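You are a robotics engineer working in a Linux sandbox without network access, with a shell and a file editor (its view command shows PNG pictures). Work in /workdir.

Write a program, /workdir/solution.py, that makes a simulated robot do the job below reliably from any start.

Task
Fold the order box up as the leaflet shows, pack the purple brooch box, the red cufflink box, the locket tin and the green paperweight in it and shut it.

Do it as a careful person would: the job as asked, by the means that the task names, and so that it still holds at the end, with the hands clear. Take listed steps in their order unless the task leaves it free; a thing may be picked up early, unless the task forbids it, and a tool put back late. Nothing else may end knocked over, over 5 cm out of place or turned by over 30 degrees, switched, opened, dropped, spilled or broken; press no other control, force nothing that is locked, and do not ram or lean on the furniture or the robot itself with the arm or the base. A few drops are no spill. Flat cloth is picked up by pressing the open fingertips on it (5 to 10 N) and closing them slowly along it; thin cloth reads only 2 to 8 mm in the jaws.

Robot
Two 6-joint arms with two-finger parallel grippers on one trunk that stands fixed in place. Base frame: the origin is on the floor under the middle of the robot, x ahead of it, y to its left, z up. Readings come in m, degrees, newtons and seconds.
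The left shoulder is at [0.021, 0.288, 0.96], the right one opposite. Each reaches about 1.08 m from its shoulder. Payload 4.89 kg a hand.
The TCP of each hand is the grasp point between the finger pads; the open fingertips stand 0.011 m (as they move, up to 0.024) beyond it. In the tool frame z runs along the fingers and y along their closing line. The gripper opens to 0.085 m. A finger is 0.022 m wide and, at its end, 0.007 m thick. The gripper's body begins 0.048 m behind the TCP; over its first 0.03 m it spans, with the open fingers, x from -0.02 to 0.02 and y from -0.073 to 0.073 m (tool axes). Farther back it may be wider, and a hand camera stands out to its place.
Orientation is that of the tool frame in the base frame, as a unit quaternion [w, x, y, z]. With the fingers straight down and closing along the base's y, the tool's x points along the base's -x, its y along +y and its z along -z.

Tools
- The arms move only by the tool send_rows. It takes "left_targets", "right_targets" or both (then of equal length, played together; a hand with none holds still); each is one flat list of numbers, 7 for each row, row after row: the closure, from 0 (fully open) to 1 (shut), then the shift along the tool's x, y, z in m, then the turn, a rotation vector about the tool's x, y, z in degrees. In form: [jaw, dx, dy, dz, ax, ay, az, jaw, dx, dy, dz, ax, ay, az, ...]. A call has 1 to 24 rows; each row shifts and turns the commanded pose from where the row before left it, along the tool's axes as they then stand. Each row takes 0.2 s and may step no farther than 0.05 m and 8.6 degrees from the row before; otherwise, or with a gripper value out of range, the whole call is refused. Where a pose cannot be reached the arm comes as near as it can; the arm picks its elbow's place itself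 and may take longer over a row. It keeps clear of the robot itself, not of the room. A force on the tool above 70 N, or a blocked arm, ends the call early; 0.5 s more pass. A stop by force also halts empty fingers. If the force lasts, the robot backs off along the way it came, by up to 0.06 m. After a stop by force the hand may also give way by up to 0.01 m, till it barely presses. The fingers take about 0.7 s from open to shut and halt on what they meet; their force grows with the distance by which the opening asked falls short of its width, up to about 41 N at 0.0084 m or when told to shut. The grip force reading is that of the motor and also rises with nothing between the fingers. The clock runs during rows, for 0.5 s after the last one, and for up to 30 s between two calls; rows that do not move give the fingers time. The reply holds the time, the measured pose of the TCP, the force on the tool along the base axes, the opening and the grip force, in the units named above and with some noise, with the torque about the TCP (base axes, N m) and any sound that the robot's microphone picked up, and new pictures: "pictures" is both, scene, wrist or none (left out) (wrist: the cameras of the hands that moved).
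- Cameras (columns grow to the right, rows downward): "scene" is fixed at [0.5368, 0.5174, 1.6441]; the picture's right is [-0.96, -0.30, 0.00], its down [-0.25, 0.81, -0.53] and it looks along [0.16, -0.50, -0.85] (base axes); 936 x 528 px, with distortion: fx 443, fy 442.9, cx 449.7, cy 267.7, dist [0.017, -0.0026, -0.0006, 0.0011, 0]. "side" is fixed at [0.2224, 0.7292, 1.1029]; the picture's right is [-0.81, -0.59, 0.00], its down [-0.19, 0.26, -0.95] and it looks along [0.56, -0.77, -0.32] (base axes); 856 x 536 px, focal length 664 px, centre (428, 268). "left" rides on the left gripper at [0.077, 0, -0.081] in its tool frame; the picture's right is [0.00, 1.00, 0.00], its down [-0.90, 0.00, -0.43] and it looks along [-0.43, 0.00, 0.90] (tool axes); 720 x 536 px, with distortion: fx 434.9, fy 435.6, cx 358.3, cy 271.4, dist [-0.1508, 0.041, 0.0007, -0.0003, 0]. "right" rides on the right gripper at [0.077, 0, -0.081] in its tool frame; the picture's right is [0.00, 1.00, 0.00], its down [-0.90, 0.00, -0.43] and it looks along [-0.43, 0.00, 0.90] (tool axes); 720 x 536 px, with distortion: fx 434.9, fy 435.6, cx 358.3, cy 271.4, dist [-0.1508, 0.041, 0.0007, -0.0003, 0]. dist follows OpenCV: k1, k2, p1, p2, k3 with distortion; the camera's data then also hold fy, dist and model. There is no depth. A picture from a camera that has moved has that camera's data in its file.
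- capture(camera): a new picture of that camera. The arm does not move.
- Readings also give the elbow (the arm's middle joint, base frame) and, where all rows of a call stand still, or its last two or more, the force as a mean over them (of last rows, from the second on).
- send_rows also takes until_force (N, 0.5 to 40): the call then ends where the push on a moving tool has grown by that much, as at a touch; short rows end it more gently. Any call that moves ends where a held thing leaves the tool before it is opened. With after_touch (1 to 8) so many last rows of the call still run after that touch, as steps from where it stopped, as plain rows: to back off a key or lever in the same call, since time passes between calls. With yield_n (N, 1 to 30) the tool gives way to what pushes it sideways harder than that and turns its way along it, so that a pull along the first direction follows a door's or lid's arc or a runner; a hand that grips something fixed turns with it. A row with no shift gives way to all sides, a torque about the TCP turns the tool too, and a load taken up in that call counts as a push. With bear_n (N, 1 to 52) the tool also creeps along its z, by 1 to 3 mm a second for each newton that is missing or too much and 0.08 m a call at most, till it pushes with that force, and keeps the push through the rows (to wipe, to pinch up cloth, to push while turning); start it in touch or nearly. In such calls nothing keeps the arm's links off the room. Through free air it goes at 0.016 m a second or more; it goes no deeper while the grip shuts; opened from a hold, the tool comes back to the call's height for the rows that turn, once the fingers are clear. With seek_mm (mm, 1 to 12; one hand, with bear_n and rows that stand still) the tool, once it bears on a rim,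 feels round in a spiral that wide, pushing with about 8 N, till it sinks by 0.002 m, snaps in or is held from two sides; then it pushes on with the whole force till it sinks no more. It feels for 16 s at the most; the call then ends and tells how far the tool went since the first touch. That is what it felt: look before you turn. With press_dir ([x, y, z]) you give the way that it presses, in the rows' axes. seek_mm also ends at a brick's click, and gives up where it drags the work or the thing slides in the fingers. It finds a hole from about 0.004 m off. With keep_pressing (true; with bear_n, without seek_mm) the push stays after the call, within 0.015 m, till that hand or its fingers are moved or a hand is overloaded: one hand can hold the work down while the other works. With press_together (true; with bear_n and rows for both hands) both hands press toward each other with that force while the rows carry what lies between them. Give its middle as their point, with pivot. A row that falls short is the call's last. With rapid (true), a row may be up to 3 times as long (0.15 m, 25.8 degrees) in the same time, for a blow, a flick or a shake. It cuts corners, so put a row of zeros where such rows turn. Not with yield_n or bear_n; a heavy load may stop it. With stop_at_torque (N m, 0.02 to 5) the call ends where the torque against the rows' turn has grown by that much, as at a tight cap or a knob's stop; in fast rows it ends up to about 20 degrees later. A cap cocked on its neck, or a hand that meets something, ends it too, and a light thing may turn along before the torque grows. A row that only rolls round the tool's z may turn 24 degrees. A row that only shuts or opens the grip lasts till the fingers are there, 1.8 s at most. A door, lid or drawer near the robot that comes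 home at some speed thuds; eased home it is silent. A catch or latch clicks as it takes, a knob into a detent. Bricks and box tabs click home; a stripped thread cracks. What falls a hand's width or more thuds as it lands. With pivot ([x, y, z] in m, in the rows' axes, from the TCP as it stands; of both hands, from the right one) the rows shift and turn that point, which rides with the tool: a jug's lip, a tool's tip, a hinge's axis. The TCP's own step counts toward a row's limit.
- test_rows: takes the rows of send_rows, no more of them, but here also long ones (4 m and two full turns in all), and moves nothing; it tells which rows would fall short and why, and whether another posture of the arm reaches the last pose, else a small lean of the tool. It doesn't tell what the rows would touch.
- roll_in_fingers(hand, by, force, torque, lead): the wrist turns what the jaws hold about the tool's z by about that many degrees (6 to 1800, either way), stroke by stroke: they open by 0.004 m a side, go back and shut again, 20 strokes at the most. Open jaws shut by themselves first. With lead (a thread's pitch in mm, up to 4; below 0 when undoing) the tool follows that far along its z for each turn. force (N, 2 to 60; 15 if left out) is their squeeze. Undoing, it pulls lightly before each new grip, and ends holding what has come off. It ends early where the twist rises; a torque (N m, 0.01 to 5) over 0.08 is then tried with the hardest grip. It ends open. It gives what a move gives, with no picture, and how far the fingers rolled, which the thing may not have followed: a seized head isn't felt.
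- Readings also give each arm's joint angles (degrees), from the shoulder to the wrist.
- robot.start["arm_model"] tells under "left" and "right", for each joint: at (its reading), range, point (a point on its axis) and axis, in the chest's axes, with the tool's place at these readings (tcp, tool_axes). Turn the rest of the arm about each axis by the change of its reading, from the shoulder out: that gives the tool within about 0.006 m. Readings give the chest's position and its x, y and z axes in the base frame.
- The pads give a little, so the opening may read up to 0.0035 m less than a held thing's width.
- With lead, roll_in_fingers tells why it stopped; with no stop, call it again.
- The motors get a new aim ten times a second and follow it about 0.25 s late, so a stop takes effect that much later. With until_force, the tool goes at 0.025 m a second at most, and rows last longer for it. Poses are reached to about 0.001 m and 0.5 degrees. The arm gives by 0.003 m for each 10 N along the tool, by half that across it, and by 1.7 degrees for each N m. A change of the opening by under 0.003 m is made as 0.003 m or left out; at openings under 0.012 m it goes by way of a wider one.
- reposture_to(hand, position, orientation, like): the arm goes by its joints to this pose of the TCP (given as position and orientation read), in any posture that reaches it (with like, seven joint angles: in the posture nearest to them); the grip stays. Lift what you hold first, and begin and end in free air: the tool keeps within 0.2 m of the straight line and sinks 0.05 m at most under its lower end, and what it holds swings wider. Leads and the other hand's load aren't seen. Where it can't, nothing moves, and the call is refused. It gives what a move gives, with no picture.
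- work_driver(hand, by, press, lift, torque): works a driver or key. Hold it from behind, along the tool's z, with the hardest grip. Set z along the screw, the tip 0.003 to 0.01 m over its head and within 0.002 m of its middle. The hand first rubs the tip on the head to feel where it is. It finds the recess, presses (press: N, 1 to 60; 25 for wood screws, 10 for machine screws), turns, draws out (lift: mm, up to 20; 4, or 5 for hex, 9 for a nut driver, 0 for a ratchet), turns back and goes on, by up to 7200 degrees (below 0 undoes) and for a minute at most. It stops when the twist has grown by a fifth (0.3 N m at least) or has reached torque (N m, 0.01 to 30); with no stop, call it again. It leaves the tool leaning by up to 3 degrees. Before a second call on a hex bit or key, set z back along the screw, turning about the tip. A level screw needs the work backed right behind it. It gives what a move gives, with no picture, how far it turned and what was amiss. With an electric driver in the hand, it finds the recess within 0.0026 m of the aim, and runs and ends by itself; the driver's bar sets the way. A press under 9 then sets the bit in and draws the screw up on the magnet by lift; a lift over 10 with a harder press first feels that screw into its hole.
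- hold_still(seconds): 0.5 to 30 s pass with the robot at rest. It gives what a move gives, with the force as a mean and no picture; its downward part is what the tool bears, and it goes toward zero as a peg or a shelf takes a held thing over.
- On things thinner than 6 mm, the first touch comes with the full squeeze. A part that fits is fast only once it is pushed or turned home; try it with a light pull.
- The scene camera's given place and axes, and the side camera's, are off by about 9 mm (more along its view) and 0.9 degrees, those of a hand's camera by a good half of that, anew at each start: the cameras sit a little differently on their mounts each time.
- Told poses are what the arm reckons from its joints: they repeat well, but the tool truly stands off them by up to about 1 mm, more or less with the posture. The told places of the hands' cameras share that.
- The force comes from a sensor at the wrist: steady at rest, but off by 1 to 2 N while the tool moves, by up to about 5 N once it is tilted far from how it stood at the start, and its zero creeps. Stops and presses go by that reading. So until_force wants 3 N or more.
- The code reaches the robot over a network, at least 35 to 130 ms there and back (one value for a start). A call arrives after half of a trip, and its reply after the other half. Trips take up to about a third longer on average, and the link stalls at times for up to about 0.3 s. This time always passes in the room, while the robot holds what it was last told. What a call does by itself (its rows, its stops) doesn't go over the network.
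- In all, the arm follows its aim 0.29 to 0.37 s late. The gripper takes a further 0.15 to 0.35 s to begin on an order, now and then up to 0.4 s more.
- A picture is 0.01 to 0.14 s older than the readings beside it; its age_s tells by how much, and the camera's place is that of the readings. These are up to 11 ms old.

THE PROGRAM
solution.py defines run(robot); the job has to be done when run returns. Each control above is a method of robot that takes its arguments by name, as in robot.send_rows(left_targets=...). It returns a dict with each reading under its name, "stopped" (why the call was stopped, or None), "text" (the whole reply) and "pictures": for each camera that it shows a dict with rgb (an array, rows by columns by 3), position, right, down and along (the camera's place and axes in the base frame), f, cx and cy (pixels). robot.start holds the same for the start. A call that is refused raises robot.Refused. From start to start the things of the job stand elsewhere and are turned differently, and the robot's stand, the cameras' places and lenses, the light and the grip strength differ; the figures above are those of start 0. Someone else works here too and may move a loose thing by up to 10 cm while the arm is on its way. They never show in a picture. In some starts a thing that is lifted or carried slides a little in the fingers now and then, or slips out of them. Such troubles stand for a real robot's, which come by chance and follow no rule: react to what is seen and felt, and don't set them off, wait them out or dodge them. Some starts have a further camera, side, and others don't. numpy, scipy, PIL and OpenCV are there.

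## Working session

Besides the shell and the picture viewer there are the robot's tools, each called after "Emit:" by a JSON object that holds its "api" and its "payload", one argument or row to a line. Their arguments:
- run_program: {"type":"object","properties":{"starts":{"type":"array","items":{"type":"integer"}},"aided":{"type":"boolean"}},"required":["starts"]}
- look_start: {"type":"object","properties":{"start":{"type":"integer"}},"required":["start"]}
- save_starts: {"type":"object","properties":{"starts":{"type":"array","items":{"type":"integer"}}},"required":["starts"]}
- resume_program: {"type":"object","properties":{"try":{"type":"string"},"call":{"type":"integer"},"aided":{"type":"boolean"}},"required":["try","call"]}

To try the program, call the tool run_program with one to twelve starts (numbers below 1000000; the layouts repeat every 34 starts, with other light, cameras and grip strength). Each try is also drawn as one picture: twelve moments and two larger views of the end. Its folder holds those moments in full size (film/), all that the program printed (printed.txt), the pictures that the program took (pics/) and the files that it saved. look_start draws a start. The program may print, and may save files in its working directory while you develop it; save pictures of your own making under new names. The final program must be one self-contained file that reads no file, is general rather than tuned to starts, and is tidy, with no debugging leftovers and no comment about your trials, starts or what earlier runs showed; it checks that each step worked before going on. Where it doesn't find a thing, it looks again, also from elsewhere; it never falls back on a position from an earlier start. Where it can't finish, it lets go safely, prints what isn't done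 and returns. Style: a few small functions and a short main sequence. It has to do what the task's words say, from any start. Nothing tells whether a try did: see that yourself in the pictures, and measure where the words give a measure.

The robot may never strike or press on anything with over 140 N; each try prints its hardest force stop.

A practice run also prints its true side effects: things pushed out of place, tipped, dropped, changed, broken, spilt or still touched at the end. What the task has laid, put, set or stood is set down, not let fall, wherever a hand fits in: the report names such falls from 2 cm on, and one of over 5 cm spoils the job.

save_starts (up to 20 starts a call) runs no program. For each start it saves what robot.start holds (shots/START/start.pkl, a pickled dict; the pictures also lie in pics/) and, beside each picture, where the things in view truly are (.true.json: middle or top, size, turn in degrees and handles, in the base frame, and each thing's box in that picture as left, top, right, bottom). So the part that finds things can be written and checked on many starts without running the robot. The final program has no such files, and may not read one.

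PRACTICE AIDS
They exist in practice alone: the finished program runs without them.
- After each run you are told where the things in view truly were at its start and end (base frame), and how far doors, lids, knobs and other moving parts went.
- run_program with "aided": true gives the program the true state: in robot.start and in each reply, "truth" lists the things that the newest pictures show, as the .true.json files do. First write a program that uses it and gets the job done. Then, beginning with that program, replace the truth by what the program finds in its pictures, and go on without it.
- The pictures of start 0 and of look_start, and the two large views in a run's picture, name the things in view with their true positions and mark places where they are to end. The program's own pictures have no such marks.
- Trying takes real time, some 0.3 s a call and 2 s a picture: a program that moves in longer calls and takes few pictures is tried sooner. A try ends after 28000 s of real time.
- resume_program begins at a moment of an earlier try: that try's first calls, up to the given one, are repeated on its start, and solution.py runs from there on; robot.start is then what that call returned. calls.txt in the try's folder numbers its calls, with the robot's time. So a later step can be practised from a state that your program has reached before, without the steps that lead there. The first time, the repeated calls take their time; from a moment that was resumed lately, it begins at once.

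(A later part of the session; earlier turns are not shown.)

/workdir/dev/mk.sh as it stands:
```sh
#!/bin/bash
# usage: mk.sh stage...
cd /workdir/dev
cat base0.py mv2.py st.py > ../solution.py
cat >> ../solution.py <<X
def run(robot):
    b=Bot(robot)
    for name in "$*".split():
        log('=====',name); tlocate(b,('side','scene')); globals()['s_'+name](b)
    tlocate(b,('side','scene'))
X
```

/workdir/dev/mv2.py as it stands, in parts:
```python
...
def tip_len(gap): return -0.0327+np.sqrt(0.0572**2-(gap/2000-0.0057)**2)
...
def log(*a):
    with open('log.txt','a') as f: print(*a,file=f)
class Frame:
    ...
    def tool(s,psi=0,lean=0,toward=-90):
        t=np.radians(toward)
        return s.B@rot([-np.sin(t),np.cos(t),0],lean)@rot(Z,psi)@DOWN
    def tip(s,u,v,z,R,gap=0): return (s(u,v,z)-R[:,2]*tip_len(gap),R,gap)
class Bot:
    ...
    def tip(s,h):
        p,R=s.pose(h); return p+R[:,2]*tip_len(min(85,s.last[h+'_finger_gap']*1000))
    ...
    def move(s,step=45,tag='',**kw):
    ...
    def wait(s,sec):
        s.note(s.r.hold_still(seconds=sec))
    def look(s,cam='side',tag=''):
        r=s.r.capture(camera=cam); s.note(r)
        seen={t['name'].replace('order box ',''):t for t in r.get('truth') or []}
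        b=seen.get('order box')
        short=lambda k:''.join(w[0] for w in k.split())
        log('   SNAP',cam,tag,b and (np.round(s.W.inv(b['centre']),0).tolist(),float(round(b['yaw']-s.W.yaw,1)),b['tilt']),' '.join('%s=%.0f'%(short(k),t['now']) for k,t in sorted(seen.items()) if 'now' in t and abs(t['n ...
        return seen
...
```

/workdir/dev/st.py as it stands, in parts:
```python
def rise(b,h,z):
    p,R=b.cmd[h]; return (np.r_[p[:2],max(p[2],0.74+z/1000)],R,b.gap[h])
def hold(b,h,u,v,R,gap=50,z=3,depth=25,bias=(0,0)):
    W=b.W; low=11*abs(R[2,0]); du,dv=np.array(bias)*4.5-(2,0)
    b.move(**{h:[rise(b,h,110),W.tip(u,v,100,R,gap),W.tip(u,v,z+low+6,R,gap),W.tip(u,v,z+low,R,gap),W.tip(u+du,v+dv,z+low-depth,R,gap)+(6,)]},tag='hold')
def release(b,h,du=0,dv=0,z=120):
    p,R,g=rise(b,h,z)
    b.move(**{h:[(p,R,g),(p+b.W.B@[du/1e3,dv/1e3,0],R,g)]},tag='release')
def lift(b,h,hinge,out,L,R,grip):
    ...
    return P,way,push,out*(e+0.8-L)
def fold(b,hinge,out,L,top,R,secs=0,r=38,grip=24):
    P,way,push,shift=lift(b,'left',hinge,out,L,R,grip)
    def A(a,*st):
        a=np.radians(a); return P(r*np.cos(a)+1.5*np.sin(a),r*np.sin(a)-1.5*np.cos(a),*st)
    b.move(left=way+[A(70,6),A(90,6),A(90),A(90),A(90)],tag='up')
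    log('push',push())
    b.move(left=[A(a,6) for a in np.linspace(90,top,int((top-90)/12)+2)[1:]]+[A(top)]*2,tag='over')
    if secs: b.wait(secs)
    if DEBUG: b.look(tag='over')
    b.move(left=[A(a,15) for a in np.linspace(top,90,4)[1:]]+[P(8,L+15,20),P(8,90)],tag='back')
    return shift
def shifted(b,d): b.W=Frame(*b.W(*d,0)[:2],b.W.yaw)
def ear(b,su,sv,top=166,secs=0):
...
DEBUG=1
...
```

```bash
cd /workdir; dev/lg | grep -v ' ear l\| back l\|beside\|scene\|edge l' | sed 's/SNAP side//'
```

```text
023_start0
===== near
  ([765.0, 91.0, 1.0], 8.0, 0) 
 LOC 0.7648 0.0909 8.2 7
 5.2 hold r tip [-1.7 -34.6 7.] err [4.3 0.3 23.8] a1.3 F [2.2 1.3 41.2] g47.2 
 8.3 l tip [-164.2 9.5 9.5] err [-0.4 -0.5 -0.] a0.4 F [-0.1 -0.5 0.6] g0.0 
edge at 48.50304379171405 expected 49.5 d 7.003043791714049 N 20.404644209401713
 18.4 up l tip [-106.8 10. 39.7] err [-0. 0. 0.2] a0.1 F [-3.5 -1.3 0.9] g0.0 
push 3.5661012254409314
 22.4 over l tip [-70.4 9.8 21.2] err [-0.9 -0.1 6.5] a0.2 F [-10.7 0.8 17.9] g0.0 
  over ([3.0, -0.0, 1.0], -0.2, 0) lbe=-58 lfe=-58 ls=155
 36.2 release r tip [-7.1 -134.7 100.4] err [-0.5 0.3 0.4] a0.2 F [1.6 -0.5 -2.3] g44.0 
===== carry
  ([1.0, -1.0, 1.0], -0.2, 0) lbe=-31 lfe=-31 ls=91
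 LOC 0.7657 0.0897 7.6 7
 41.7 pinch l tip [-94.9 20.3 17.7] err [-0.4 0.4 -0.2] a0.1 F [0.1 -0.3 0.2] g2.8 
 44.3 carry l tip [-109. 125.6 17.9] err [0.3 -0.2 -0.] a0.4 F [0.3 -0.5 -0.1] g2.8 
 46.3 let go l tip [-98.4 19.9 89.6] err [-0.4 -0.2 -0.4] a0.2 F [-0.2 -0.5 -0.1] g44.8 
===== far
  ([1.0, 0.0, 2.0], 0.0, 0) lbe=-31 lfe=-31 ls=89
 LOC 0.7360 0.1800 0.0 6
 50.0 hold r tip [-7.8 -34.5 6.9] err [0. 0.6 23.4] a1.1 F [-10.6 -3.8 41.2] g54.4 
 54.5 l tip [164.3 9.8 10.3] err [0.2 -0.2 0.8] a0.1 F [0.2 -0.3 -0.1] g0.0 
edge at 48.5129859800428 expected 49.5 d 9.348045781302652 N 25.58998507054373
 66.2 up l tip [108.1 10.7 39.5] err [1.1 0.7 -0.] a0.4 F [3.8 -0. 0.4] g0.0 
push 3.5900252880845187
 70.2 over l tip [72.6 10.4 22.2] err [3.1 0.4 8.8] a0.7 F [7.6 -0.3 16.4] g0.0 
  over ([0.0, 1.0, 1.0], -0.0, 0) lbe=-31 lfe=-31 ls=89 rbe=-61 rfe=-61 rs=156
  ([0.0, 1.0, 1.0], -0.0, 0) lbe=-31 lfe=-31 ls=89 rbe=-32 rfe=-32 rs=92
 90.4 sweep l tip [73.7 47.2 22.] err [-0.1 -0.2 0.] a0.2 F [-0.4 -0.3 0.6] g0.0 
 91.6 swept l tip [73.7 47. 22.1] err [0. -0.4 0.1] a0.2 F [-0. -0.7 0.6] g0.0 
  swept ([1.0, 1.0, 1.0], -0.0, 0) lbe=-31 lfe=-31 ls=89 rbe=163 rfe=-32 rs=81
 107.8 sweep l tip [-73.4 47.6 21.5] err [0.3 0.2 -0.5] a0.1 F [0.8 0.2 -0.1] g0.0 
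 109.0 swept l tip [-74. 47.4 22.2] err [-0.5 -0. 0.2] a0.3 F [0.6 0.7 -0.7] g0.0 
  swept ([1.0, 1.0, 1.0], -0.0, 0) lbe=164 lfe=-31 ls=80 rbe=94 rfe=-32 rs=81
 115.8 release r tip [-7.2 -35.3 100.7] err [0.1 -0.3 -0.1] a0.3 F [2.6 -0.6 -1.6] g50.0 
===== ears
  ([1.0, 1.0, 1.0], -0.0, 0) lbe=94 lfe=-31 ls=80 rbe=94 rfe=-32 rs=81
 LOC 0.7373 0.1810 0.4 7
 119.2 hold r tip [-34.1 -167.6 6.7] err [2.9 0.7 23.] a0.6 F [-2.2 0.8 44.4] g64.4 
 130.8 sweep l tip [72. -49.2 22.1] err [0.6 -0.1 0.1] a0.4 F [-0.4 -1.4 0.5] g0.0 
 132.0 swept l tip [71.5 -49.1 22.4] err [0.1 -0. 0.4] a0.4 F [-0.2 -1. 0.6] g0.0 
  swept ([-0.0, 0.0, 2.0], -0.4, 0) lbe=94 lfe=-31 ls=80 rbe=94 rfe=158 rs=79
 139.6 hold r tip [45.4 -168.1 6.8] err [2.4 0.1 23.2] a0.4 F [-1.7 -0.7 41.7] g64.0 
 151.1 sweep l tip [-70.5 -48.9 21.2] err [0.7 0.2 -0.8] a0.2 F [1.2 -0.7 -0.7] g0.0 
 152.2 swept l tip [-71.3 -48.9 22.4] err [-0.1 0.2 0.4] a0.2 F [1.2 -0.4 -1.] g0.0 
  swept ([-0.0, 0.0, 2.0], -0.4, 0) lbe=94 lfe=157 ls=79 rbe=94 rfe=89 rs=79
 162.6 nudge l tip [-106.6 0.4 24.8] err [-1.1 0.4 -0.2] a0.2 F [-4.5 0.2 0.2] g0.0 
  ([-0.0, 0.0, 2.0], -0.4, 0) lbe=94 lfe=89 ls=92 rbe=94 rfe=89 rs=79
 164.5 l tip [-122.5 -0. 89.8] err [-0.7 0.1 -0.2] a0.5 F [0.5 0.1 -0.3] g0.0 
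 168.5 nudge l tip [106.6 -0.8 26.3] err [0.9 -0.7 1.3] a0.5 F [1. -0.3 0.2] g0.0 
  ([-0.0, 0.0, 2.0], -0.4, 0) lbe=94 lfe=89 ls=92 rbe=94 rfe=89 rs=90
 170.1 l tip [121.9 0.4 90.3] err [-0.3 0.5 0.3] a0.5 F [0.3 -0.2 -0.4] g0.0 
 172.8 release r tip [43.3 -227.9 102.6] err [0.3 0.1 -0.1] a0.2 F [1.8 -0.5 -1.2] g60.0 
===== front
  ([-0.0, -1.0, 2.0], -0.4, 0) lbe=94 lfe=89 rbe=94 rfe=89 rs=90
 LOC 0.7369 0.1804 0.1 6
 175.0 r tip [-0.2 -215. 130.4] err [-0.3 0.1 0.4] a0.1 F [0.2 0.4 -0.3] g0.0 
 179.6 hold l tip [1.6 39.3 5.1] err [3.6 1.3 18.] a0.3 F [-6.7 2.1 44.] g42.8 
 181.1 r tip [-1.2 -211. 10.3] err [-1.3 -0.3 0.8] a0.1 F [0. 0.5 0.1] g0.0 
 185.6 edge r tip [2.4 -199.9 -0.1] err [2.3 -2.9 2.9] a0.4 F [-1. -8. 11.3] g0.0 
 187.0 edge r tip [2.4 -199.9 -0.1] err [2.3 -4.8 2.9] a0.5 F [-1.9 -12.5 12.2] g0.0 
edge at 102.31790291093989 expected 104 d 4.984569577606564 N 14.728076851486168
 195.1 up r tip [-0.7 -95.8 90.1] err [-0.8 0.9 0.6] a0.3 F [-0.1 -1. 1.8] g0.0 
  ([0.0, 1.0, 1.0], -0.1, 0) fw=70 iw=10 lbe=94 lfe=89 ls=92 rbe=94 rfe=89 rs=90 wt=36
 197.0 over r tip [0.7 -82. 86.5] err [0.6 -0.3 -0.] a0.3 F [0.1 -1.4 2.7] g0.0 
  ([0.0, 1.0, 1.0], -0.1, 0) fw=82 iw=8 lbe=94 lfe=89 ls=92 rbe=94 rfe=89 rs=90 wt=33
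 198.8 over r tip [-0.5 -69.6 76.7] err [-0.6 -0.8 -0.8] a0.2 F [0.4 -3.3 2.2] g0.0 
  ([0.0, 1.0, 1.0], -0.1, 0) fw=91 iw=10 lbe=94 lfe=90 ls=92 rbe=94 rfe=90 rs=90 wt=39
 200.7 over r tip [0.1 -59.9 66.] err [-0.1 -0.2 0.5] a0.3 F [0.4 -2.1 3.4] g0.0 
  ([0.0, 1.0, 1.0], -0.1, 0) fw=90 iw=11 lbe=94 lfe=90 ls=92 rbe=94 rfe=90 rs=90 wt=59
 202.6 over r tip [0.1 -56. 55.7] err [0. -0.3 1.2] a0.2 F [0.4 -2.4 4.6] g0.0 
  ([0.0, 1.0, 1.0], -0.1, 0) fw=90 iw=17 lbe=94 lfe=90 ls=92 rbe=94 rfe=90 rs=90 wt=71
 204.3 over r tip [0.2 -56. 52.9] err [0. -2. 5.4] a0.7 F [-1.2 -5.4 13.] g0.0 
  ([0.0, 1.0, 1.0], -0.1, 0) fw=90 iw=18 lbe=94 lfe=90 ls=92 rbe=94 rfe=90 rs=90 wt=74
 206.0 over r tip [-0.2 -52.6 43.1] err [-0.4 1.1 2.6] a0.3 F [1. 0.2 7.1] g0.0 
  ([0.0, 1.0, 1.0], -0.1, 0) fw=90 iw=20 lbe=94 lfe=90 ls=91 rbe=94 rfe=90 rs=90 wt=98
 207.6 over r tip [0. -53.2 38.9] err [-0.2 1.5 5.4] a0.4 F [0.5 2.2 10.7] g0.0 
  ([1.0, 1.0, 1.0], -0.1, 0) fw=90 iw=30 lbe=94 lfe=90 ls=91 rbe=94 rfe=90 rs=90 wt=99
 210.9 back r tip [-0.3 -186.2 110.6] err [-0.4 0.5 -0.9] a0.3 F [0.3 0.5 0.4] g0.0 
  ([1.0, 1.0, 1.0], -0.1, 0) fw=52 iw=12 lbe=94 lfe=89 ls=91 rbe=94 rfe=89 rs=90 wt=54
===== roll
  ([1.0, 1.0, 1.0], -0.1, 0) fw=52 iw=12 lbe=94 lfe=89 ls=91 rbe=94 rfe=89 rs=90 wt=54
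 LOC 0.7378 0.1804 0.1 6
 214.6 behind r tip [-0.4 -191.5 58.9] err [-0.4 -0.5 0.] a0.2 F [1. -0.3 -0.9] g42.4 
 218.2 roll r tip [0.4 -121. 58.7] err [0.3 0. -0.2] a0.1 F [1.9 -1. -0.6] g42.4 
  ([0.0, -0.0, 1.0], -0.1, 0) fw=57 iw=12 lbe=94 lfe=89 ls=91 rbe=94 rfe=89 rs=90 wt=57
 220.6 roll r tip [0.1 -91.3 57.3] err [0.1 -0.3 0.4] a0.1 F [1.7 -1.4 -0.3] g42.4 
  ([0.0, -0.0, 1.0], -0.1, 0) fw=78 iw=12 lbe=94 lfe=89 ls=91 rbe=94 rfe=89 rs=90 wt=62
 222.7 roll r tip [0.1 -75.7 52.8] err [0. 0.3 -0.1] a0.1 F [1.7 -1.1 0.3] g42.4 
  ([0.0, -0.0, 1.0], -0.1, 0) fw=85 iw=13 lbe=94 lfe=90 ls=91 rbe=94 rfe=89 rs=90 wt=67
 224.6 roll r tip [-0.2 -69.6 44.3] err [-0.3 -0.1 0.4] a0.2 F [2.5 -0.9 1.1] g42.4 
  ([0.0, -0.0, 1.0], -0.1, 0) fw=89 iw=15 lbe=94 lfe=90 ls=91 rbe=94 rfe=90 rs=90 wt=76
 226.4 roll r tip [-0.1 -67.8 38.2] err [-0.2 0.1 -0.2] a0.2 F [0.9 -1. 1.8] g42.4 
  ([0.0, -0.0, 1.0], -0.1, 0) fw=90 iw=18 lbe=94 lfe=90 ls=91 rbe=94 rfe=90 rs=90 wt=88
 228.3 roll r tip [-0.1 -67.2 33.] err [-0.1 0.3 -0.] a0.1 F [-0.1 0.2 2.7] g42.4 
  ([0.0, -0.0, 1.0], -0.1, 0) fw=90 iw=20 lbe=94 lfe=90 ls=91 rbe=94 rfe=90 rs=90 wt=97
 230.0 roll r tip [0.2 -70. 28.6] err [0.1 0.4 1.5] a0.4 F [0.1 2.3 4.6] g36.8 
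  ([0.0, -0.0, 1.0], -0.1, 0) fw=90 iw=29 lbe=94 lfe=90 ls=91 rbe=94 rfe=90 rs=90 wt=98
 231.7 roll r tip [0.5 -71.8 21.7] err [0.4 0.6 1.7] a0.4 F [0. 1.8 5.4] g32.0 
  ([0.0, -0.0, 1.0], -0.1, 0) fw=90 iw=41 lbe=94 lfe=90 ls=91 rbe=94 rfe=90 rs=90 wt=99
 233.3 roll r tip [0.5 -76.5 18.1] err [0.3 0.9 0.] a0.4 F [0.9 5.8 1.2] g22.8 
  ([0.0, -0.0, 1.0], -0.1, 0) fw=90 iw=58 lbe=94 lfe=90 ls=91 rbe=94 rfe=90 rs=90 wt=98
 235.7 roll r tip [0.3 -78.4 18.] err [0.3 2.8 1.8] a0.8 F [0.1 9.1 3.] g20.4 
  ([0.0, -0.0, 1.0], -0.1, 0) fw=89 iw=68 lbe=94 lfe=90 ls=91 rbe=94 rfe=90 rs=90 wt=93
 237.4 roll r tip [0.3 -79.8 18.7] err [0.3 4.2 2.6] a1.2 F [-0.7 11.6 4.7] g18.0 
  ([0.0, -0.0, 1.0], -0.1, 0) fw=89 iw=81 lbe=94 lfe=90 ls=91 rbe=94 rfe=90 rs=90 wt=84
 239.1 squeeze r tip [0.3 -80.4 18.7] err [0.3 3.7 2.6] a1.0 F [-0.6 11. 4.8] g17.2 
  ([0.0, -0.0, 1.0], -0.1, 0) fw=89 iw=85 lbe=94 lfe=90 ls=91 rbe=94 rfe=90 rs=90 wt=81
 241.9 open r tip [0.7 -80.9 20.2] err [0.7 3. 3.4] a1.5 F [0.3 1.6 1.4] g30.0 
  ([0.0, -1.0, 1.0], -0.1, 0) fw=88 iw=78 lbe=94 lfe=90 ls=91 rbe=94 rfe=90 rs=90 wt=77
 243.6 release r tip [-0. -144.8 92.] err [-0.7 -3.3 -4.2] a0.0 F [0. 0.4 0.1] g29.6 
 247.1 release l tip [-3.4 97.3 99.7] err [-0.5 -0.4 1.] a0.3 F [-0.4 -0.6 0.2] g40.0 
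  ([-1.0, -1.0, 1.0], -0.1, 0) fw=52 iw=48 lbe=94 lfe=89 ls=91 rbe=94 rfe=89 wt=57
 LOC 0.7374 0.1794 -0.2 6
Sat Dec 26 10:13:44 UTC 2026
```

```bash
cd /workdir; grep -n "23[0-9]\.[0-9] s\|17[0-9]\.[0-9] s" runs/023_start0/calls.txt | cut -d: -f2 | tr '\n' ';'; cat >> dev/st.py <<'E'
def s_t5(b):
    W=b.W
    def G(v,z,lean,gap,*st):
        R=W.tool(0,lean)
        return (W(0,v,z)+R[:,1]*gap/2000-R[:,2]*tip_len(gap),R,gap)+st
    for v,z,lean,gap in((-88.5,14,0,32),(-88.5,9,0,32),(-88.5,4,0,32),(-88.5,4,0,26),(-89,4,0,20),(-89,5,0,14),(-89,6,0,8),(-89,7,0,0),(-89,9,0,0)):
        b.move(right=[G(v,z,lean,gap,7)]*4,tag='roll'); b.look(); log('grip',b.last['right_grip_force'])
    b.wait(5); b.look()
    b.move(right=[G(-88.5,9,0,0)[:2]+(30,)]*4,tag='open'); b.look()
    release(b,'right',0,-60); release(b,'left',0,60)
E
dev/mk.sh t5
```

```text
75 170.1 s send_rows;76 171.6 s send_rows;77 172.8 s send_rows;78 172.8 s capture;79 172.9 s capture;80 175.0 s send_rows;81 179.6 s send_rows;120 230.0 s send_rows;121 230.1 s capture;122 231.7 s send_rows;123 231.7 s capture;124 233.3 s send_rows;125 233.4 s capture;126 235.7 s send_rows;127 235.8 s capture;128 237.4 s send_rows;129 237.4 s capture;130 239.1 s send_rows;131 239.1 s capture;
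```

Emit:
{"api": "resume_program", "payload": {
  "try": "023_start0",
  "call": 122,
  "aided": true
}}

```text
start 0: the program ran to its end; ended at 263 s after 29 calls; force stops 0; side effects: none; picture: runs/024_start0/film.png
truly, at the start (base frame, m): order box middle [0.765, 0.091, 0.741], turned 8.0 degrees; purple brooch box middle [0.797, -0.194, 0.762], turned -19.0 degrees; order box inside top [0.765, 0.092, 0.743], turned 8.0 degrees; red cufflink box middle [0.844, -0.312, 0.762], turned -29.0 degrees; locket tin middle [0.88, -0.229, 0.761], turned -23.0 degrees; green paperweight middle [0.762, -0.276, 0.762], turned -23.0 degrees; order box left back ear middle [0.631, 0.183, 0.741], turned to 0.0 degrees (shut 90.0, open 0.0); order box left side middle [0.647, 0.074, 0.741], turned to 0.0 degrees (shut 90.0, open 0.0); order box left lid wing middle [0.625, 0.293, 0.741], turned to 0.0 degrees (shut 90.0, open 0.0); order box back wall middle [0.749, 0.201, 0.741], turned to -0.0 degrees (shut 90.0, open 0.0); order box left front ear middle [0.663, -0.038, 0.741], turned to -0.0 degrees (shut 90.0, open 0.0); order box lid middle [0.734, 0.306, 0.741], turned to 0.0 degrees (shut 90.0, open 0.0); order box front wall middle [0.781, -0.019, 0.741], turned to -0.0 degrees (shut 90.0, open 0.0); order box wall top middle [0.785, -0.047, 0.741], turned to -0.0 degrees (shut 90.0, open 0.0); order box inner wall middle [0.789, -0.074, 0.741], turned to -0.0 degrees (shut 90.0, open 0.0); order box right back ear middle [0.867, 0.217, 0.741], turned to 0.0 degrees (shut 90.0, open 0.0)
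truly, at the end (base frame, m): order box middle [0.738, 0.176, 0.741], turned -1.0 degrees; purple brooch box middle [0.797, -0.194, 0.762], turned -19.0 degrees; order box inside top [0.738, 0.178, 0.743], turned -1.0 degrees; red cufflink box middle [0.844, -0.312, 0.762], turned -29.0 degrees; locket tin middle [0.88, -0.229, 0.761], turned -23.0 degrees; green paperweight middle [0.762, -0.276, 0.762], turned -23.0 degrees; order box wall top middle [0.738, 0.092, 0.791], turned to 81.4 degrees (shut 90.0, open 0.0); order box front wall middle [0.738, 0.089, 0.766], turned to 89.5 degrees (shut 90.0, open 0.0); order box inner wall middle [0.738, 0.096, 0.767], turned to 97.7 degrees (shut 90.0, open 0.0); order box back wall middle [0.739, 0.287, 0.742], turned to 0.0 degrees (shut 90.0, open 0.0); order box left back ear middle [0.673, 0.258, 0.765], turned to 94.3 degrees (shut 90.0, open 0.0); order box right back ear middle [0.806, 0.257, 0.766], turned to 93.7 degrees (shut 90.0, open 0.0); order box right front ear middle [0.803, 0.092, 0.766], turned to 89.6 degrees (shut 90.0, open 0.0); order box left front ear middle [0.673, 0.093, 0.765], turned to 89.6 degrees (shut 90.0, open 0.0); order box lid middle [0.74, 0.393, 0.742], turned to -0.0 degrees (shut 90.0, open 0.0); order box left side middle [0.645, 0.177, 0.766], turned to 91.3 degrees (shut 90.0, open 0.0)
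truly, parts that move: order box left back ear turns from 90 (shut) to 0 (open) degrees: 0 at the start, -58.3 to 164.2 on the way, 94.3 at the end; order box left side turns from 90 (shut) to 0 (open) degrees: 0 at the start, 0 to 154.6 on the way, 91.3 at the end; order box left lid wing turns from 90 (shut) to 0 (open) degrees: 0 at the start, 0 to 0 on the way, 0 at the end; order box back wall turns from 90 (shut) to 0 (open) degrees: -0 at the start, -0.2 to 0.5 on the way, 0 at the end; order box left front ear turns from 90 (shut) to 0 (open) degrees: -0 at the start, -58.4 to 157.2 on the way, 89.6 at the end; order box lid turns from 90 (shut) to 0 (open) degrees: 0 at the start, -0.1 to 0 on the way, -0 at the end; order box front wall turns from 90 (shut) to 0 (open) degrees: -0 at the start, -0.3 to 90.6 on the way, 89.5 at the end; order box wall top turns from 90 (shut) to 0 (open) degrees: -0 at the start, -0.1 to 98.9 on the way, 81.4 at the end
```

```bash
cd /workdir; dev/lg . 260| grep -v 'scene' | sed 's/SNAP side//'
```

```text
024_start0
===== t5
  ([738.0, 180.0, 1.0], 0.0, 0) fw=90 iw=41 lbe=94 lfe=90 ls=91 rbe=94 rfe=90 rs=90 wt=99
 LOC 0.7382 0.1802 0.0 6
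 233.6 roll r tip [-0. -72.5 13.7] err [0. 0. -0.3] a0.2 F [0.9 2.4 3.2] g32.0 
  ([-0.0, -0.0, 1.0], 0.0, 0) fw=90 iw=50 lbe=94 lfe=90 ls=91 rbe=94 rfe=90 rs=90 wt=98
grip 1.4
 235.3 roll r tip [-0.2 -73.2 8.4] err [-0.2 -0.7 -0.6] a0.2 F [0.5 3. 3.5] g32.0 
  ([-0.0, -0.0, 1.0], 0.0, 0) fw=90 iw=54 lbe=94 lfe=90 ls=91 rbe=94 rfe=90 rs=90 wt=98
grip 1.7
 237.0 roll r tip [0.1 -72.8 3.2] err [0.1 -0.2 -0.8] a0.4 F [-0.9 2.7 3.3] g32.0 
  ([-0.0, -0.0, 1.0], 0.0, 0) fw=90 iw=54 lbe=94 lfe=90 ls=91 rbe=94 rfe=90 rs=90 wt=98
grip 2.2
 238.6 roll r tip [0. -74.3 3.1] err [0. 1.2 -0.9] a0.3 F [-0.8 4.9 2.7] g27.2 
  ([-0.0, -0.0, 1.0], 0.0, 0) fw=89 iw=61 lbe=94 lfe=90 ls=91 rbe=94 rfe=90 rs=90 wt=97
grip 3.3
 240.3 roll r tip [-0.1 -76.9 3.5] err [-0.1 2. -0.6] a0.4 F [0.6 9.2 2.1] g23.2 
  ([-0.0, -0.0, 1.0], 0.0, 0) fw=89 iw=78 lbe=94 lfe=90 ls=91 rbe=94 rfe=90 rs=90 wt=86
grip 12.4
 245.1 roll r tip [-0.2 -81.7 5.4] err [-0.2 0.3 0.4] a0.3 F [0.3 0.2 -0.6] g13.6 heard: click, click
  ([-0.0, -0.0, 1.0], 0.0, 0) fw=90 iw=99 lbe=94 lfe=90 ls=91 rbe=94 rfe=90 rs=90 wt=80
grip 0.0
 246.8 roll r tip [-0.5 -83.8 5.7] err [-0.5 1.2 -0.3] a0.4 F [0.6 3.6 -0.1] g9.6 
  ([-0.0, -0.0, 1.0], 0.0, 0) fw=90 iw=99 lbe=94 lfe=90 ls=91 rbe=94 rfe=90 rs=90 wt=81
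grip 6.0
 248.4 roll r tip [-0.7 -86.8 5.8] err [-0.8 2.1 -0.9] a0.4 F [-0.3 6. -0.1] g9.2 
  ([1.0, -4.0, 2.0], 0.0, 0) fw=90 iw=99 lbe=94 lfe=90 ls=91 rbe=94 rfe=90 rs=90 wt=81
grip 40.4
 250.1 roll r tip [-0.9 -87.6 6.9] err [-1. 1.4 -1.8] a0.5 F [-0.1 6.5 -1.5] g9.2 
  ([1.0, -4.0, 2.0], 0.0, 0) fw=90 iw=99 lbe=94 lfe=90 ls=91 rbe=94 rfe=90 rs=90 wt=81
grip 40.2
  ([1.0, -5.0, 2.0], 0.0, 1) fw=90 iw=99 lbe=94 lfe=90 ls=91 rbe=94 rfe=90 rs=90 wt=81
 258.2 open r tip [-0.6 -89. 9.8] err [-0.7 -0.5 0.3] a0.5 F [0.4 0.5 0.] g30.0 
  ([1.0, -5.0, 1.0], -1.0, 0) fw=90 iw=98 lbe=94 lfe=90 ls=91 rbe=94 rfe=90 rs=90 wt=81
 259.9 release r tip [-0.5 -148.9 96.1] err [0.1 0.1 -0.2] a0.4 F [0. 0.9 0.] g30.0 
 262.6 release l tip [0.6 99.3 98.8] err [0.1 -0.2 -0.3] a0.3 F [-0.5 -0.3 0.5] g43.2 
  ([-0.0, -4.0, 1.0], -1.0, 0) fw=90 iw=98 lbe=94 lfe=90 ls=91 rbe=94 rfe=90 wt=81
 LOC 0.7384 0.1757 -0.6 6
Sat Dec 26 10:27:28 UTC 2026
```

```bash
cd /workdir; cat dev/lay.py; python3 dev/lay.py; cat dev/kin.py
```

```text
import json,glob,sys
from view import *
P=np.load('poses.npy')
L={}
for s in range(34):
    seen={}
    for f in glob.glob(f'/workdir/shots/{s}/pics/*.true.json'):
        for t in json.load(open(f))['things']: seen[t['name']]=t
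    it={k:seen[k] for k in('purple brooch box','red cufflink box','locket tin','green paperweight') if k in seen}
    L[s]=dict(pose=P[s],items=it,tray=seen.get('brown project board'))
if __name__=='__main__':
  for s in range(34):
    l=L[s]; t=l['tray']
    if t: 
        c=np.array(t['centre'][:2]); R=rot([0,0,1],t['yaw'])[:2,:2]
        C=c+np.array([[1,1],[1,-1],[-1,1],[-1,-1]])*0.095@R.T; k=C[:,1].argmax()
        ts='tray %.2f %.2f yaw %4.0f top corner %.2f %.3f minx %.2f'%(*c,t['yaw'],*C[k],C[:,0].min())
    else: ts='items mean '+str(np.round(np.mean([i['centre'][:2] for i in l['items'].values()],0),2))+str(len(l['items']))
    print(s,'%.3f %.3f %4.0f'%(l['pose'][0],l['pose'][1],np.degrees(l['pose'][2])),ts)
import pickle,sys
sys.path.insert(0,'/workdir/dev')
from base0 import *
S0=pickle.load(open('/workdir/shots/0/start.pkl','rb'))
AM=S0['arm_model']; CH=np.array([0,0,0.96])
J=[0,1,3,4,5,6]
def fk(h,q):
    m=AM[h]; R=np.eye(3); t=np.zeros(3); pts=[]; axs=[]
    for k,j in enumerate(J):
        p=np.array(m['point'][j]); a=unit(m['axis'][j])
        pts.append(R@p+t+CH); axs.append(R@a)
        Q=Rot.from_rotvec(a*np.radians(q[k]-m['at'][j])).as_matrix()
        t=R@(p-Q@p)+t; R=R@Q
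    return R@np.array(m['tcp'])+t+CH,R@np.array(m['tool_axes']).T,np.array(pts),np.array(axs)
def home(h): return np.array([AM[h]['at'][j] for j in J])
def ik(h,p,R,q=None,it=60):
    q=home(h) if q is None else np.array(q,float)
    lo,hi=np.array([AM[h]['range'][j] for j in J]).T
    for i in range(it):
        P,Q,pts,axs=fk(h,q)
        e=np.r_[p-P,0.3*Rot.from_matrix(R@Q.T).as_rotvec()]
        if np.linalg.norm(e)<2e-4: break
        Jm=np.vstack([np.cross(axs,P-pts).T,0.3*axs.T])
        dq=np.degrees(Jm.T@np.linalg.solve(Jm@Jm.T+2e-4*np.eye(6),e)); dq*=min(1,15/np.abs(dq).max())
        q=np.clip(q+dq,lo,hi); q[2]=max(q[2],4)
    return q,np.linalg.norm(e)
if __name__=='__main__':
    print(fk('left',[-6.8,19.6,113.7,133.3,90.2,-6.8])[:2]); print(fk('right',[12.9,55.3,47.0,141.4,98.4,10.2])[0])
    for h in('left','right'):
      for tilt in (0,20,40):
        out=[]
        for y in np.arange(-0.1,0.65,0.1):
            base=np.array([0.06,0.42 if h=='left' else -0.42,0]); best=0
            R=frame([0,(-1 if h=='left' else 1)*np.sin(np.radians(tilt)),-np.cos(np.radians(tilt))],[0,1,0]); q=None
            for x in np.arange(0.5,1.15,0.01):
                q,e=ik(h,np.array([x,y,0.75])-R[:,2]*0.024,R,q)
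                if e<1e-3 and q[2]>15: best=x
                else: break
            out.append('%.1f:%.2f'%(y,best))
        print(h,tilt,*out)Traceback (most recent call last):
  File "/workdir/dev/lay.py", line 3, in <module>
    P=np.load('poses.npy')
    fid = stack.enter_context(open(os.fspath(file), "rb"))
                              ~~~~^^^^^^^^^^^^^^^^^^^^^^^
FileNotFoundError: [Errno 2] No such file or directory: 'poses.npy'
```

```bash
cd /workdir/dev; python3 lay.py; cat view.py geo.py; python3 kin.py
```

```text
0 0.765 0.091    8 items mean [ 0.82 -0.25]4
1 0.755 0.154  -21 tray 0.77 -0.18 yaw  109 top corner 0.83 -0.063 minx 0.65
2 0.798 0.184   36 items mean [ 0.89 -0.19]4
3 0.788 0.172   18 tray 0.83 -0.15 yaw   12 top corner 0.90 -0.042 minx 0.71
4 0.745 0.188  -33 tray 0.75 -0.18 yaw -136 top corner 0.76 -0.047 minx 0.62
5 0.826 0.175   13 tray 0.77 -0.20 yaw  144 top corner 0.75 -0.065 minx 0.64
6 0.806 0.273  -22 items mean [ 0.83 -0.19]4
7 0.778 0.195   22 items mean [ 0.88 -0.17]4
8 0.769 0.215   24 tray 0.76 -0.14 yaw -157 top corner 0.81 -0.015 minx 0.63
9 0.791 0.187  -35 tray 0.68 -0.16 yaw   95 top corner 0.77 -0.061 minx 0.58
10 0.724 0.113    6 tray 0.72 -0.20 yaw  -88 top corner 0.81 -0.107 minx 0.62
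11 0.754 0.038   -7 tray 0.74 -0.35 yaw   46 top corner 0.74 -0.215 minx 0.61
12 0.831 0.215   -7 tray 0.74 -0.20 yaw -140 top corner 0.75 -0.069 minx 0.61
13 0.786 0.167    2 tray 0.85 -0.16 yaw  112 top corner 0.90 -0.035 minx 0.73
14 0.817 0.225  -36 tray 0.77 -0.15 yaw  -94 top corner 0.68 -0.045 minx 0.66
15 0.803 0.111  -15 tray 0.82 -0.23 yaw  101 top corner 0.90 -0.118 minx 0.71
16 0.777 0.275    5 tray 0.72 -0.08 yaw  -89 top corner 0.81 0.021 minx 0.62
17 0.845 0.166  -11 tray 0.87 -0.27 yaw   34 top corner 0.90 -0.142 minx 0.74
18 0.779 0.373   -4 items mean [ 0.77 -0.14]4
19 0.746 0.034   -2 items mean [ 0.82 -0.3 ]4
20 0.718 0.188   17 tray 0.75 -0.20 yaw   19 top corner 0.81 -0.080 minx 0.63
21 0.784 0.268  -30 tray 0.80 -0.13 yaw  -25 top corner 0.76 -0.004 minx 0.68
22 0.799 0.351  -33 tray 0.81 -0.03 yaw   -6 top corner 0.73 0.078 minx 0.71
23 0.847 0.176  -13 items mean [ 0.9  -0.27]4
24 0.763 0.097    0 tray 0.77 -0.32 yaw  -29 top corner 0.73 -0.189 minx 0.64
25 0.802 0.101   20 tray 0.84 -0.22 yaw  106 top corner 0.90 -0.100 minx 0.72
26 0.725 0.084   14 items mean [ 0.81 -0.22]4
27 0.747 0.149  -15 tray 0.73 -0.23 yaw  147 top corner 0.70 -0.096 minx 0.60
28 0.754 0.015  -23 tray 0.82 -0.32 yaw  -73 top corner 0.88 -0.204 minx 0.70
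29 0.775 0.190   -9 tray 0.75 -0.18 yaw  165 top corner 0.68 -0.065 minx 0.63
30 0.813 0.197  -39 tray 0.84 -0.15 yaw -106 top corner 0.78 -0.029 minx 0.72
31 0.801 0.244   30 tray 0.85 -0.15 yaw -147 top corner 0.88 -0.015 minx 0.72
32 0.787 0.142  -36 tray 0.80 -0.21 yaw   35 top corner 0.82 -0.079 minx 0.67
33 0.736 0.259  -23 tray 0.75 -0.17 yaw -136 top corner 0.75 -0.040 minx 0.62
import json,sys,glob,os
sys.path.insert(0,'/workdir/dev')
from base0 import *
def load(path):
    path=path.replace('.png','')
    p=json.load(open(path+'.json')); p['rgb']=cv2.imread(path+'.png')[:,:,::-1].copy()
    for k in('position','right','down','along'): p[k]=np.array(p[k])
    return p
def ortho(pic,c,yaw,z,ur=(-0.17,0.17),vr=(-0.22,0.37),res=0.0003,grid=True):
    # columns: v (box y), rows: u (box x)
    u=np.arange(ur[0],ur[1],res); v=np.arange(vr[0],vr[1],res)
    V,U=np.meshgrid(v,u); R=rot([0,0,1],yaw)
    P=np.stack([U,V,0*U],-1).reshape(-1,3)@R.T+[c[0],c[1],z]
    uv=project(pic,P).reshape(*U.shape,2).astype(np.float32)
    im=cv2.remap(pic['rgb'][:,:,::-1],uv[...,0],uv[...,1],cv2.INTER_CUBIC).copy()
    if grid:
        for k in range(int(np.ceil(vr[0]*100)),int(vr[1]*100)+1):
            x=int(round((k/100-vr[0])/res))
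            for m in range(int(np.ceil(ur[0]*100)),int(ur[1]*100)+1):
                y=int(round((m/100-ur[0])/res)); cv2.circle(im,(x,y),1,(0,0,255) if k%5==0 or m%5==0 else (255,255,255),-1)
                if k==int(np.ceil(vr[0]*100)) and m%2==0: cv2.putText(im,str(m*10),(2,y+4),0,0.45,(0,255,255),1)
            if k%2==0: cv2.putText(im,str(k*10),(x-12,12),0,0.45,(0,255,255),1)
    return im
import json,numpy as np
from scipy.optimize import least_squares
obs=[];names={}
P0=[]
for s in range(34):
    th={}
    for c in ['scene','left','right','side']:
        for t in json.load(open(f'shots/{s}/pics/000_{c}.true.json'))['things']: th[t['name']]=t
    b=th['order box']; P0.append([*b['centre'][:2],np.radians(b['yaw'])])
    for n,t in th.items():
        if n.startswith('order box'):
            for k in('centre','pivot','top'):
                if k in t: obs.append((s,names.setdefault((n,k),len(names)),t[k][:2]))
P0=np.array(P0); S=np.array([o[0] for o in obs]); I=np.array([o[1] for o in obs]); X=np.array([o[2] for o in obs])
def res(x):
    P=x[:102].reshape(34,3); L=x[102:].reshape(-1,2); c,s=np.cos(P[S,2]),np.sin(P[S,2]); l=L[I]
    e=np.c_[P[S,0]+c*l[:,0]-s*l[:,1],P[S,1]+s*l[:,0]+c*l[:,1]]-X
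    return np.r_[e.ravel()*1000,L[names[('order box','centre')]]*1e5,(P[:,2]-P0[:,2])*57*0.3]
r=least_squares(res,np.r_[P0.ravel(),np.zeros(2*len(names))])
L=r.x[102:].reshape(-1,2)
for (n,k),i in sorted(names.items()): print(n,k,np.round(L[i]*1000,1),(I==i).sum())
print(np.std(r.fun)); np.save('dev/poses.npy',r.x[:102].reshape(34,3))
(array([0.59995803, 0.35024738, 0.84952952]), array([[-1.00000076e+00,  1.01500965e-04, -4.19227175e-04],
       [ 9.91325723e-05,  9.99994201e-01,  3.47677422e-03],
       [ 4.19644270e-04,  3.47685904e-03, -9.99994958e-01]]))
[ 0.97477626 -0.10926689  0.99566807]
left 0 -0.1:0.81 0.0:0.87 0.1:0.92 0.2:0.95 0.3:0.97 0.4:0.97 0.5:0.97 0.6:0.96
left 20 -0.1:0.87 0.0:0.91 0.1:0.95 0.2:0.96 0.3:0.97 0.4:0.97 0.5:0.96 0.6:0.93
left 40 -0.1:0.90 0.0:0.94 0.1:0.96 0.2:0.97 0.3:0.97 0.4:0.96 0.5:0.93 0.6:0.90
right 0 -0.1:0.92 0.0:0.87 0.1:0.81 0.2:0.73 0.3:0.62 0.4:0.00 0.5:0.00 0.6:0.00
right 20 -0.1:0.95 0.0:0.91 0.1:0.87 0.2:0.81 0.3:0.72 0.4:0.61 0.5:0.00 0.6:0.00
right 40 -0.1:0.96 0.0:0.94 0.1:0.90 0.2:0.85 0.3:0.78 0.4:0.69 0.5:0.56 0.6:0.00
```

```bash
cd /workdir; tail -30 runs/024_start0/calls.txt | tr '\n' ';'; python3 - <<'E'
s=open('dev/st.py').read()
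s=s[:s.index('def s_t5')]
a=s.index('def fold('); e=s.index('def shifted')
s=s[:a]+'''def fold(b,hinge,out,L,top,R,secs=0,r=38,grip=24,slide=0):
    P,way,push,shift=lift(b,'left',hinge,out,L,R,grip)
    def A(a,*st):
        dv=slide*np.clip((a-90)/45,0,1); a=np.radians(a); p=P(r*np.cos(a)+1.5*np.sin(a),r*np.sin(a)-1.5*np.cos(a),*st)
        return (p[0]+b.W.B[:,1]*dv/1000,)+p[1:]
    b.move(left=way+[A(70,6),A(90,6),A(90),A(90),A(90)],tag='up')
    log('push',push())
    b.move(left=[A(a,6) for a in np.linspace(90,top,int((top-90)/12)+2)[1:]]+[A(top)]*2,tag='over')
    if secs: b.wait(secs)
    if DEBUG: b.look(tag='over')
    b.move(left=[A(a,15) for a in np.linspace(top,90,4)[1:]]+[P(8 if top>120 else 35,L+15,20),P(8 if top>120 else 35,90)],tag='back')
    return shift
'''+s[e:]
s+='''
def wall(F,z,gap,*st): return F.tip(0,-83.4,z,F.tool(0),gap)+st
def s_shift(b):
    release(b,'left',0,100)
    G=Frame(0.735,0.04,0)
    b.move(right=[wall(G,7,0)],step=12,tag='carry'); b.W=G
    b.move(right=[wall(G,7,24)]*4+[wall(G,70,24),wall(G,70,0),wall(G,70,0),wall(G,70,0),wall(G,70,0)],tag='open'); b.look()
    b.move(right=[wall(G,54,0),wall(G,42,0,3),wall(G,42,0),wall(G,42,0)],tag='seat'); b.look()
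    b.move(right=[wall(G,100,0)]); b.look()
def s_wings(b):
    for su in (-1,1):
        hold(b,'right',-15*su,165,b.W.tool(90,25),gap=50,bias=(su,0))
        shifted(b,fold(b,(90*su,192),(su,0),41,178,b.W.tool(0),secs=8,r=32,grip=22,slide=40)); b.look()
def s_flap(b):
    hold(b,'right',0,175,b.W.tool(90,25),gap=50,bias=(0,1))
    shifted(b,fold(b,(0,298.7),(0,1),41,100,b.W.tool(-90),secs=0,r=32,grip=20)); b.look()
    release(b,'right')
def edge(W,v,z,lean,gap=0,*st):
    """left finger, flank facing -v: its front tip corner at (v,z)"""
    R=W.tool(-90,lean,90)
    return (W(0,v,z)+R[:,0]*0.011-R[:,2]*tip_len(gap),R,gap)+st
def polar(r,a,c=(86.6,1.5)): return c[0]+r*np.cos(np.radians(a)),c[1]+r*np.sin(np.radians(a))
def s_raise(b):
    W=b.W
    b.move(right=[rise(b,'right',110),wall(W,100,30),wall(W,22,30)]+[wall(W,22,0)]*4,tag='pinch')
    b.move(left=[rise(b,'left',100),edge(W,335,90,0),edge(W,335,33,0),edge(W,305,33,0,0,6)],tag='flap'); b.look()
    for a in (15,25,35,45,55):
        b.move(left=[edge(W,*polar(220.5-a/15,a),0,0,8)]*2,tag='lift%d'%a); b.look()
    b.move(left=[edge(W,*polar(222,45),0,0,12),edge(W,*polar(245,35),0,0,12),edge(W,*polar(260,25),20,0,20),edge(W,*polar(260,5),45,0,20)],tag='off'); b.look()
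    for r,a,lean in((200,6,45),(198,20,45),(195,35,45),(190,50,45),(180,65,45),(150,75,42),(110,80,38),(75,85,32),(65,90,30),(65,94,30)):
        b.move(left=[edge(W,*polar(r,a),lean,0,12)]*2,tag='push%d'%a); b.look()
    b.wait(8)
    b.move(left=[edge(W,*polar(65,70),50,0,10),edge(W,*polar(130,50),55,0,15),edge(W,*polar(260,30),45,0,25),edge(W,330,200,20,0)],tag='off'); b.look()
    b.move(right=[wall(W,22,30)]*4+[wall(W,110,30)],tag='let go')
'''
open('dev/st.py','w').write(s)
E
dev/mk.sh shift wings flap raise
```

```text
122 231.7 s send_rows;123 231.7 s capture;124 231.8 s capture;125 233.6 s send_rows;126 233.7 s capture;127 235.3 s send_rows;128 235.4 s capture;129 237.0 s send_rows;130 237.0 s capture;131 238.6 s send_rows;132 238.7 s capture;133 240.3 s send_rows;134 240.3 s capture;135 243.2 s send_rows;136 245.1 s send_rows;137 245.2 s capture;138 246.8 s send_rows;139 246.8 s capture;140 248.4 s send_rows;141 248.5 s capture;142 250.1 s send_rows;143 250.2 s capture;144 255.8 s hold_still;145 255.8 s capture;146 258.2 s send_rows;147 258.3 s capture;148 259.9 s send_rows;149 262.6 s send_rows;150 262.7 s capture;151 262.8 s capture;
```

```bash
cd /workdir; sed -i 's/edge(W,\*polar(260,5),45,0,20)/edge(W,*polar(260,5),32,0,20)/; s/((200,6,45),(198,20,45),/((200,5,32),(198,20,40),/' dev/st.py; dev/mk.sh shift wings flap raise
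```

```text
(no output)
```

Emit:
{"api": "resume_program", "payload": {
  "try": "024_start0",
  "call": 140,
  "aided": true
}}

```text
start 0: the program crashed; ended at 301 s after 25 calls; force stops 1, the hardest at 70 N; side effects: order box lid is still touched; picture: runs/025_start0/film.png
truly, at the start (base frame, m): order box middle [0.765, 0.091, 0.741], turned 8.0 degrees; purple brooch box middle [0.797, -0.194, 0.762], turned -19.0 degrees; order box inside top [0.765, 0.092, 0.743], turned 8.0 degrees; red cufflink box middle [0.844, -0.312, 0.762], turned -29.0 degrees; locket tin middle [0.88, -0.229, 0.761], turned -23.0 degrees; green paperweight middle [0.762, -0.276, 0.762], turned -23.0 degrees; order box left back ear middle [0.631, 0.183, 0.741], turned to 0.0 degrees (shut 90.0, open 0.0); order box left side middle [0.647, 0.074, 0.741], turned to 0.0 degrees (shut 90.0, open 0.0); order box left lid wing middle [0.625, 0.293, 0.741], turned to 0.0 degrees (shut 90.0, open 0.0); order box back wall middle [0.749, 0.201, 0.741], turned to -0.0 degrees (shut 90.0, open 0.0); order box left front ear middle [0.663, -0.038, 0.741], turned to -0.0 degrees (shut 90.0, open 0.0); order box lid middle [0.734, 0.306, 0.741], turned to 0.0 degrees (shut 90.0, open 0.0); order box front wall middle [0.781, -0.019, 0.741], turned to -0.0 degrees (shut 90.0, open 0.0); order box wall top middle [0.785, -0.047, 0.741], turned to -0.0 degrees (shut 90.0, open 0.0); order box inner wall middle [0.789, -0.074, 0.741], turned to -0.0 degrees (shut 90.0, open 0.0); order box right back ear middle [0.867, 0.217, 0.741], turned to 0.0 degrees (shut 90.0, open 0.0)
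truly, at the end (base frame, m): order box middle [0.743, 0.036, 0.741], turned -1.0 degrees; purple brooch box middle [0.797, -0.194, 0.762], turned -19.0 degrees; red cufflink box middle [0.844, -0.312, 0.762], turned -29.0 degrees; locket tin middle [0.88, -0.229, 0.761], turned -23.0 degrees; green paperweight middle [0.762, -0.276, 0.762], turned -23.0 degrees; order box back wall middle [0.745, 0.147, 0.741], turned to -0.0 degrees (shut 90.0, open 0.0); order box lid middle [0.746, 0.253, 0.741], turned to 0.0 degrees (shut 90.0, open 0.0); order box right back ear middle [0.811, 0.117, 0.766], turned to 93.5 degrees (shut 90.0, open 0.0); order box left back ear middle [0.678, 0.118, 0.765], turned to 94.1 degrees (shut 90.0, open 0.0); order box left lid wing middle [0.66, 0.258, 0.76], turned to 102.6 degrees (shut 90.0, open 0.0); order box right lid wing middle [0.855, 0.255, 0.742], turned to 1.2 degrees (shut 90.0, open 0.0); order box lid flap middle [0.747, 0.355, 0.742], turned to 1.0 degrees (shut 90.0, open 0.0); order box right side middle [0.838, 0.035, 0.766], turned to 90.3 degrees (shut 90.0, open 0.0); order box left side middle [0.649, 0.037, 0.766], turned to 91.3 degrees (shut 90.0, open 0.0); order box inner wall middle [0.742, -0.044, 0.767], turned to 90.5 degrees (shut 90.0, open 0.0); order box wall top middle [0.742, -0.048, 0.791], turned to 88.7 degrees (shut 90.0, open 0.0)
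truly, parts that move: order box left back ear turns from 90 (shut) to 0 (open) degrees: 0 at the start, 0 to 94.3 on the way, 94.1 at the end; order box left side turns from 90 (shut) to 0 (open) degrees: 0 at the start, 0 to 91.4 on the way, 91.3 at the end; order box left lid wing turns from 90 (shut) to 0 (open) degrees: 0 at the start, -0.7 to 172 on the way, 102.6 at the end; order box back wall turns from 90 (shut) to 0 (open) degrees: -0 at the start, -0.2 to 0.3 on the way, -0 at the end; order box left front ear turns from 90 (shut) to 0 (open) degrees: -0 at the start, -0 to 90 on the way, 89.6 at the end; order box lid turns from 90 (shut) to 0 (open) degrees: 0 at the start, 0 to 0.3 on the way, 0 at the end; order box front wall turns from 90 (shut) to 0 (open) degrees: -0 at the start, -0 to 90.5 on the way, 89.4 at the end; order box wall top turns from 90 (shut) to 0 (open) degrees: -0 at the start, -0 to 98.7 on the way, 88.7 at the end
Traceback (most recent call last):
  File "solution.py", line 275, in run
    log('=====',name); tlocate(b,('side','scene')); globals()['s_'+name](b)
                                                    ~~~~~~~~~~~~~~~~~~~~^^^
  File "solution.py", line 250, in s_wings
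    shifted(b,fold(b,(90*su,192),(su,0),41,178,b.W.tool(0),secs=8,r=32,grip=22,slide=40)); b.look()
              ~~~~^^^^^^^^^^^^^^^^^^^^^^^^^^^^^^^^^^^^^^^^^^^^^^^^^^^^^^^^^^^^^^^^^^^^^^
  File "solution.py", line 156, in fold
    P,way,push,shift=lift(b,'left',hinge,out,L,R,grip)
                     ~~~~^^^^^^^^^^^^^^^^^^^^^^^^^^^^^
  File "solution.py", line 142, in lift
    b.move(**{h:[rise(b,h,110),P(L+9,90),P(L+9,8)]})
    ~~~~~~^^^^^^^^^^^^^^^^^^^^^^^^^^^^^^^^^^^^^^^^^^
  File "solution.py", line 90, in move
    if stop and 'until_force' not in kw: log('!!!!',s.last['text'][-400:]); raise RuntimeError(stop)
                                                                            ^^^^^^^^^^^^^^^^^^^^^^^^
RuntimeError: stopped in row 6 (right hand): the force on the tool passed its limit at 70 N (the readings are from after the stop) (hand on the other arm); the commanded pose is now the measured one
```

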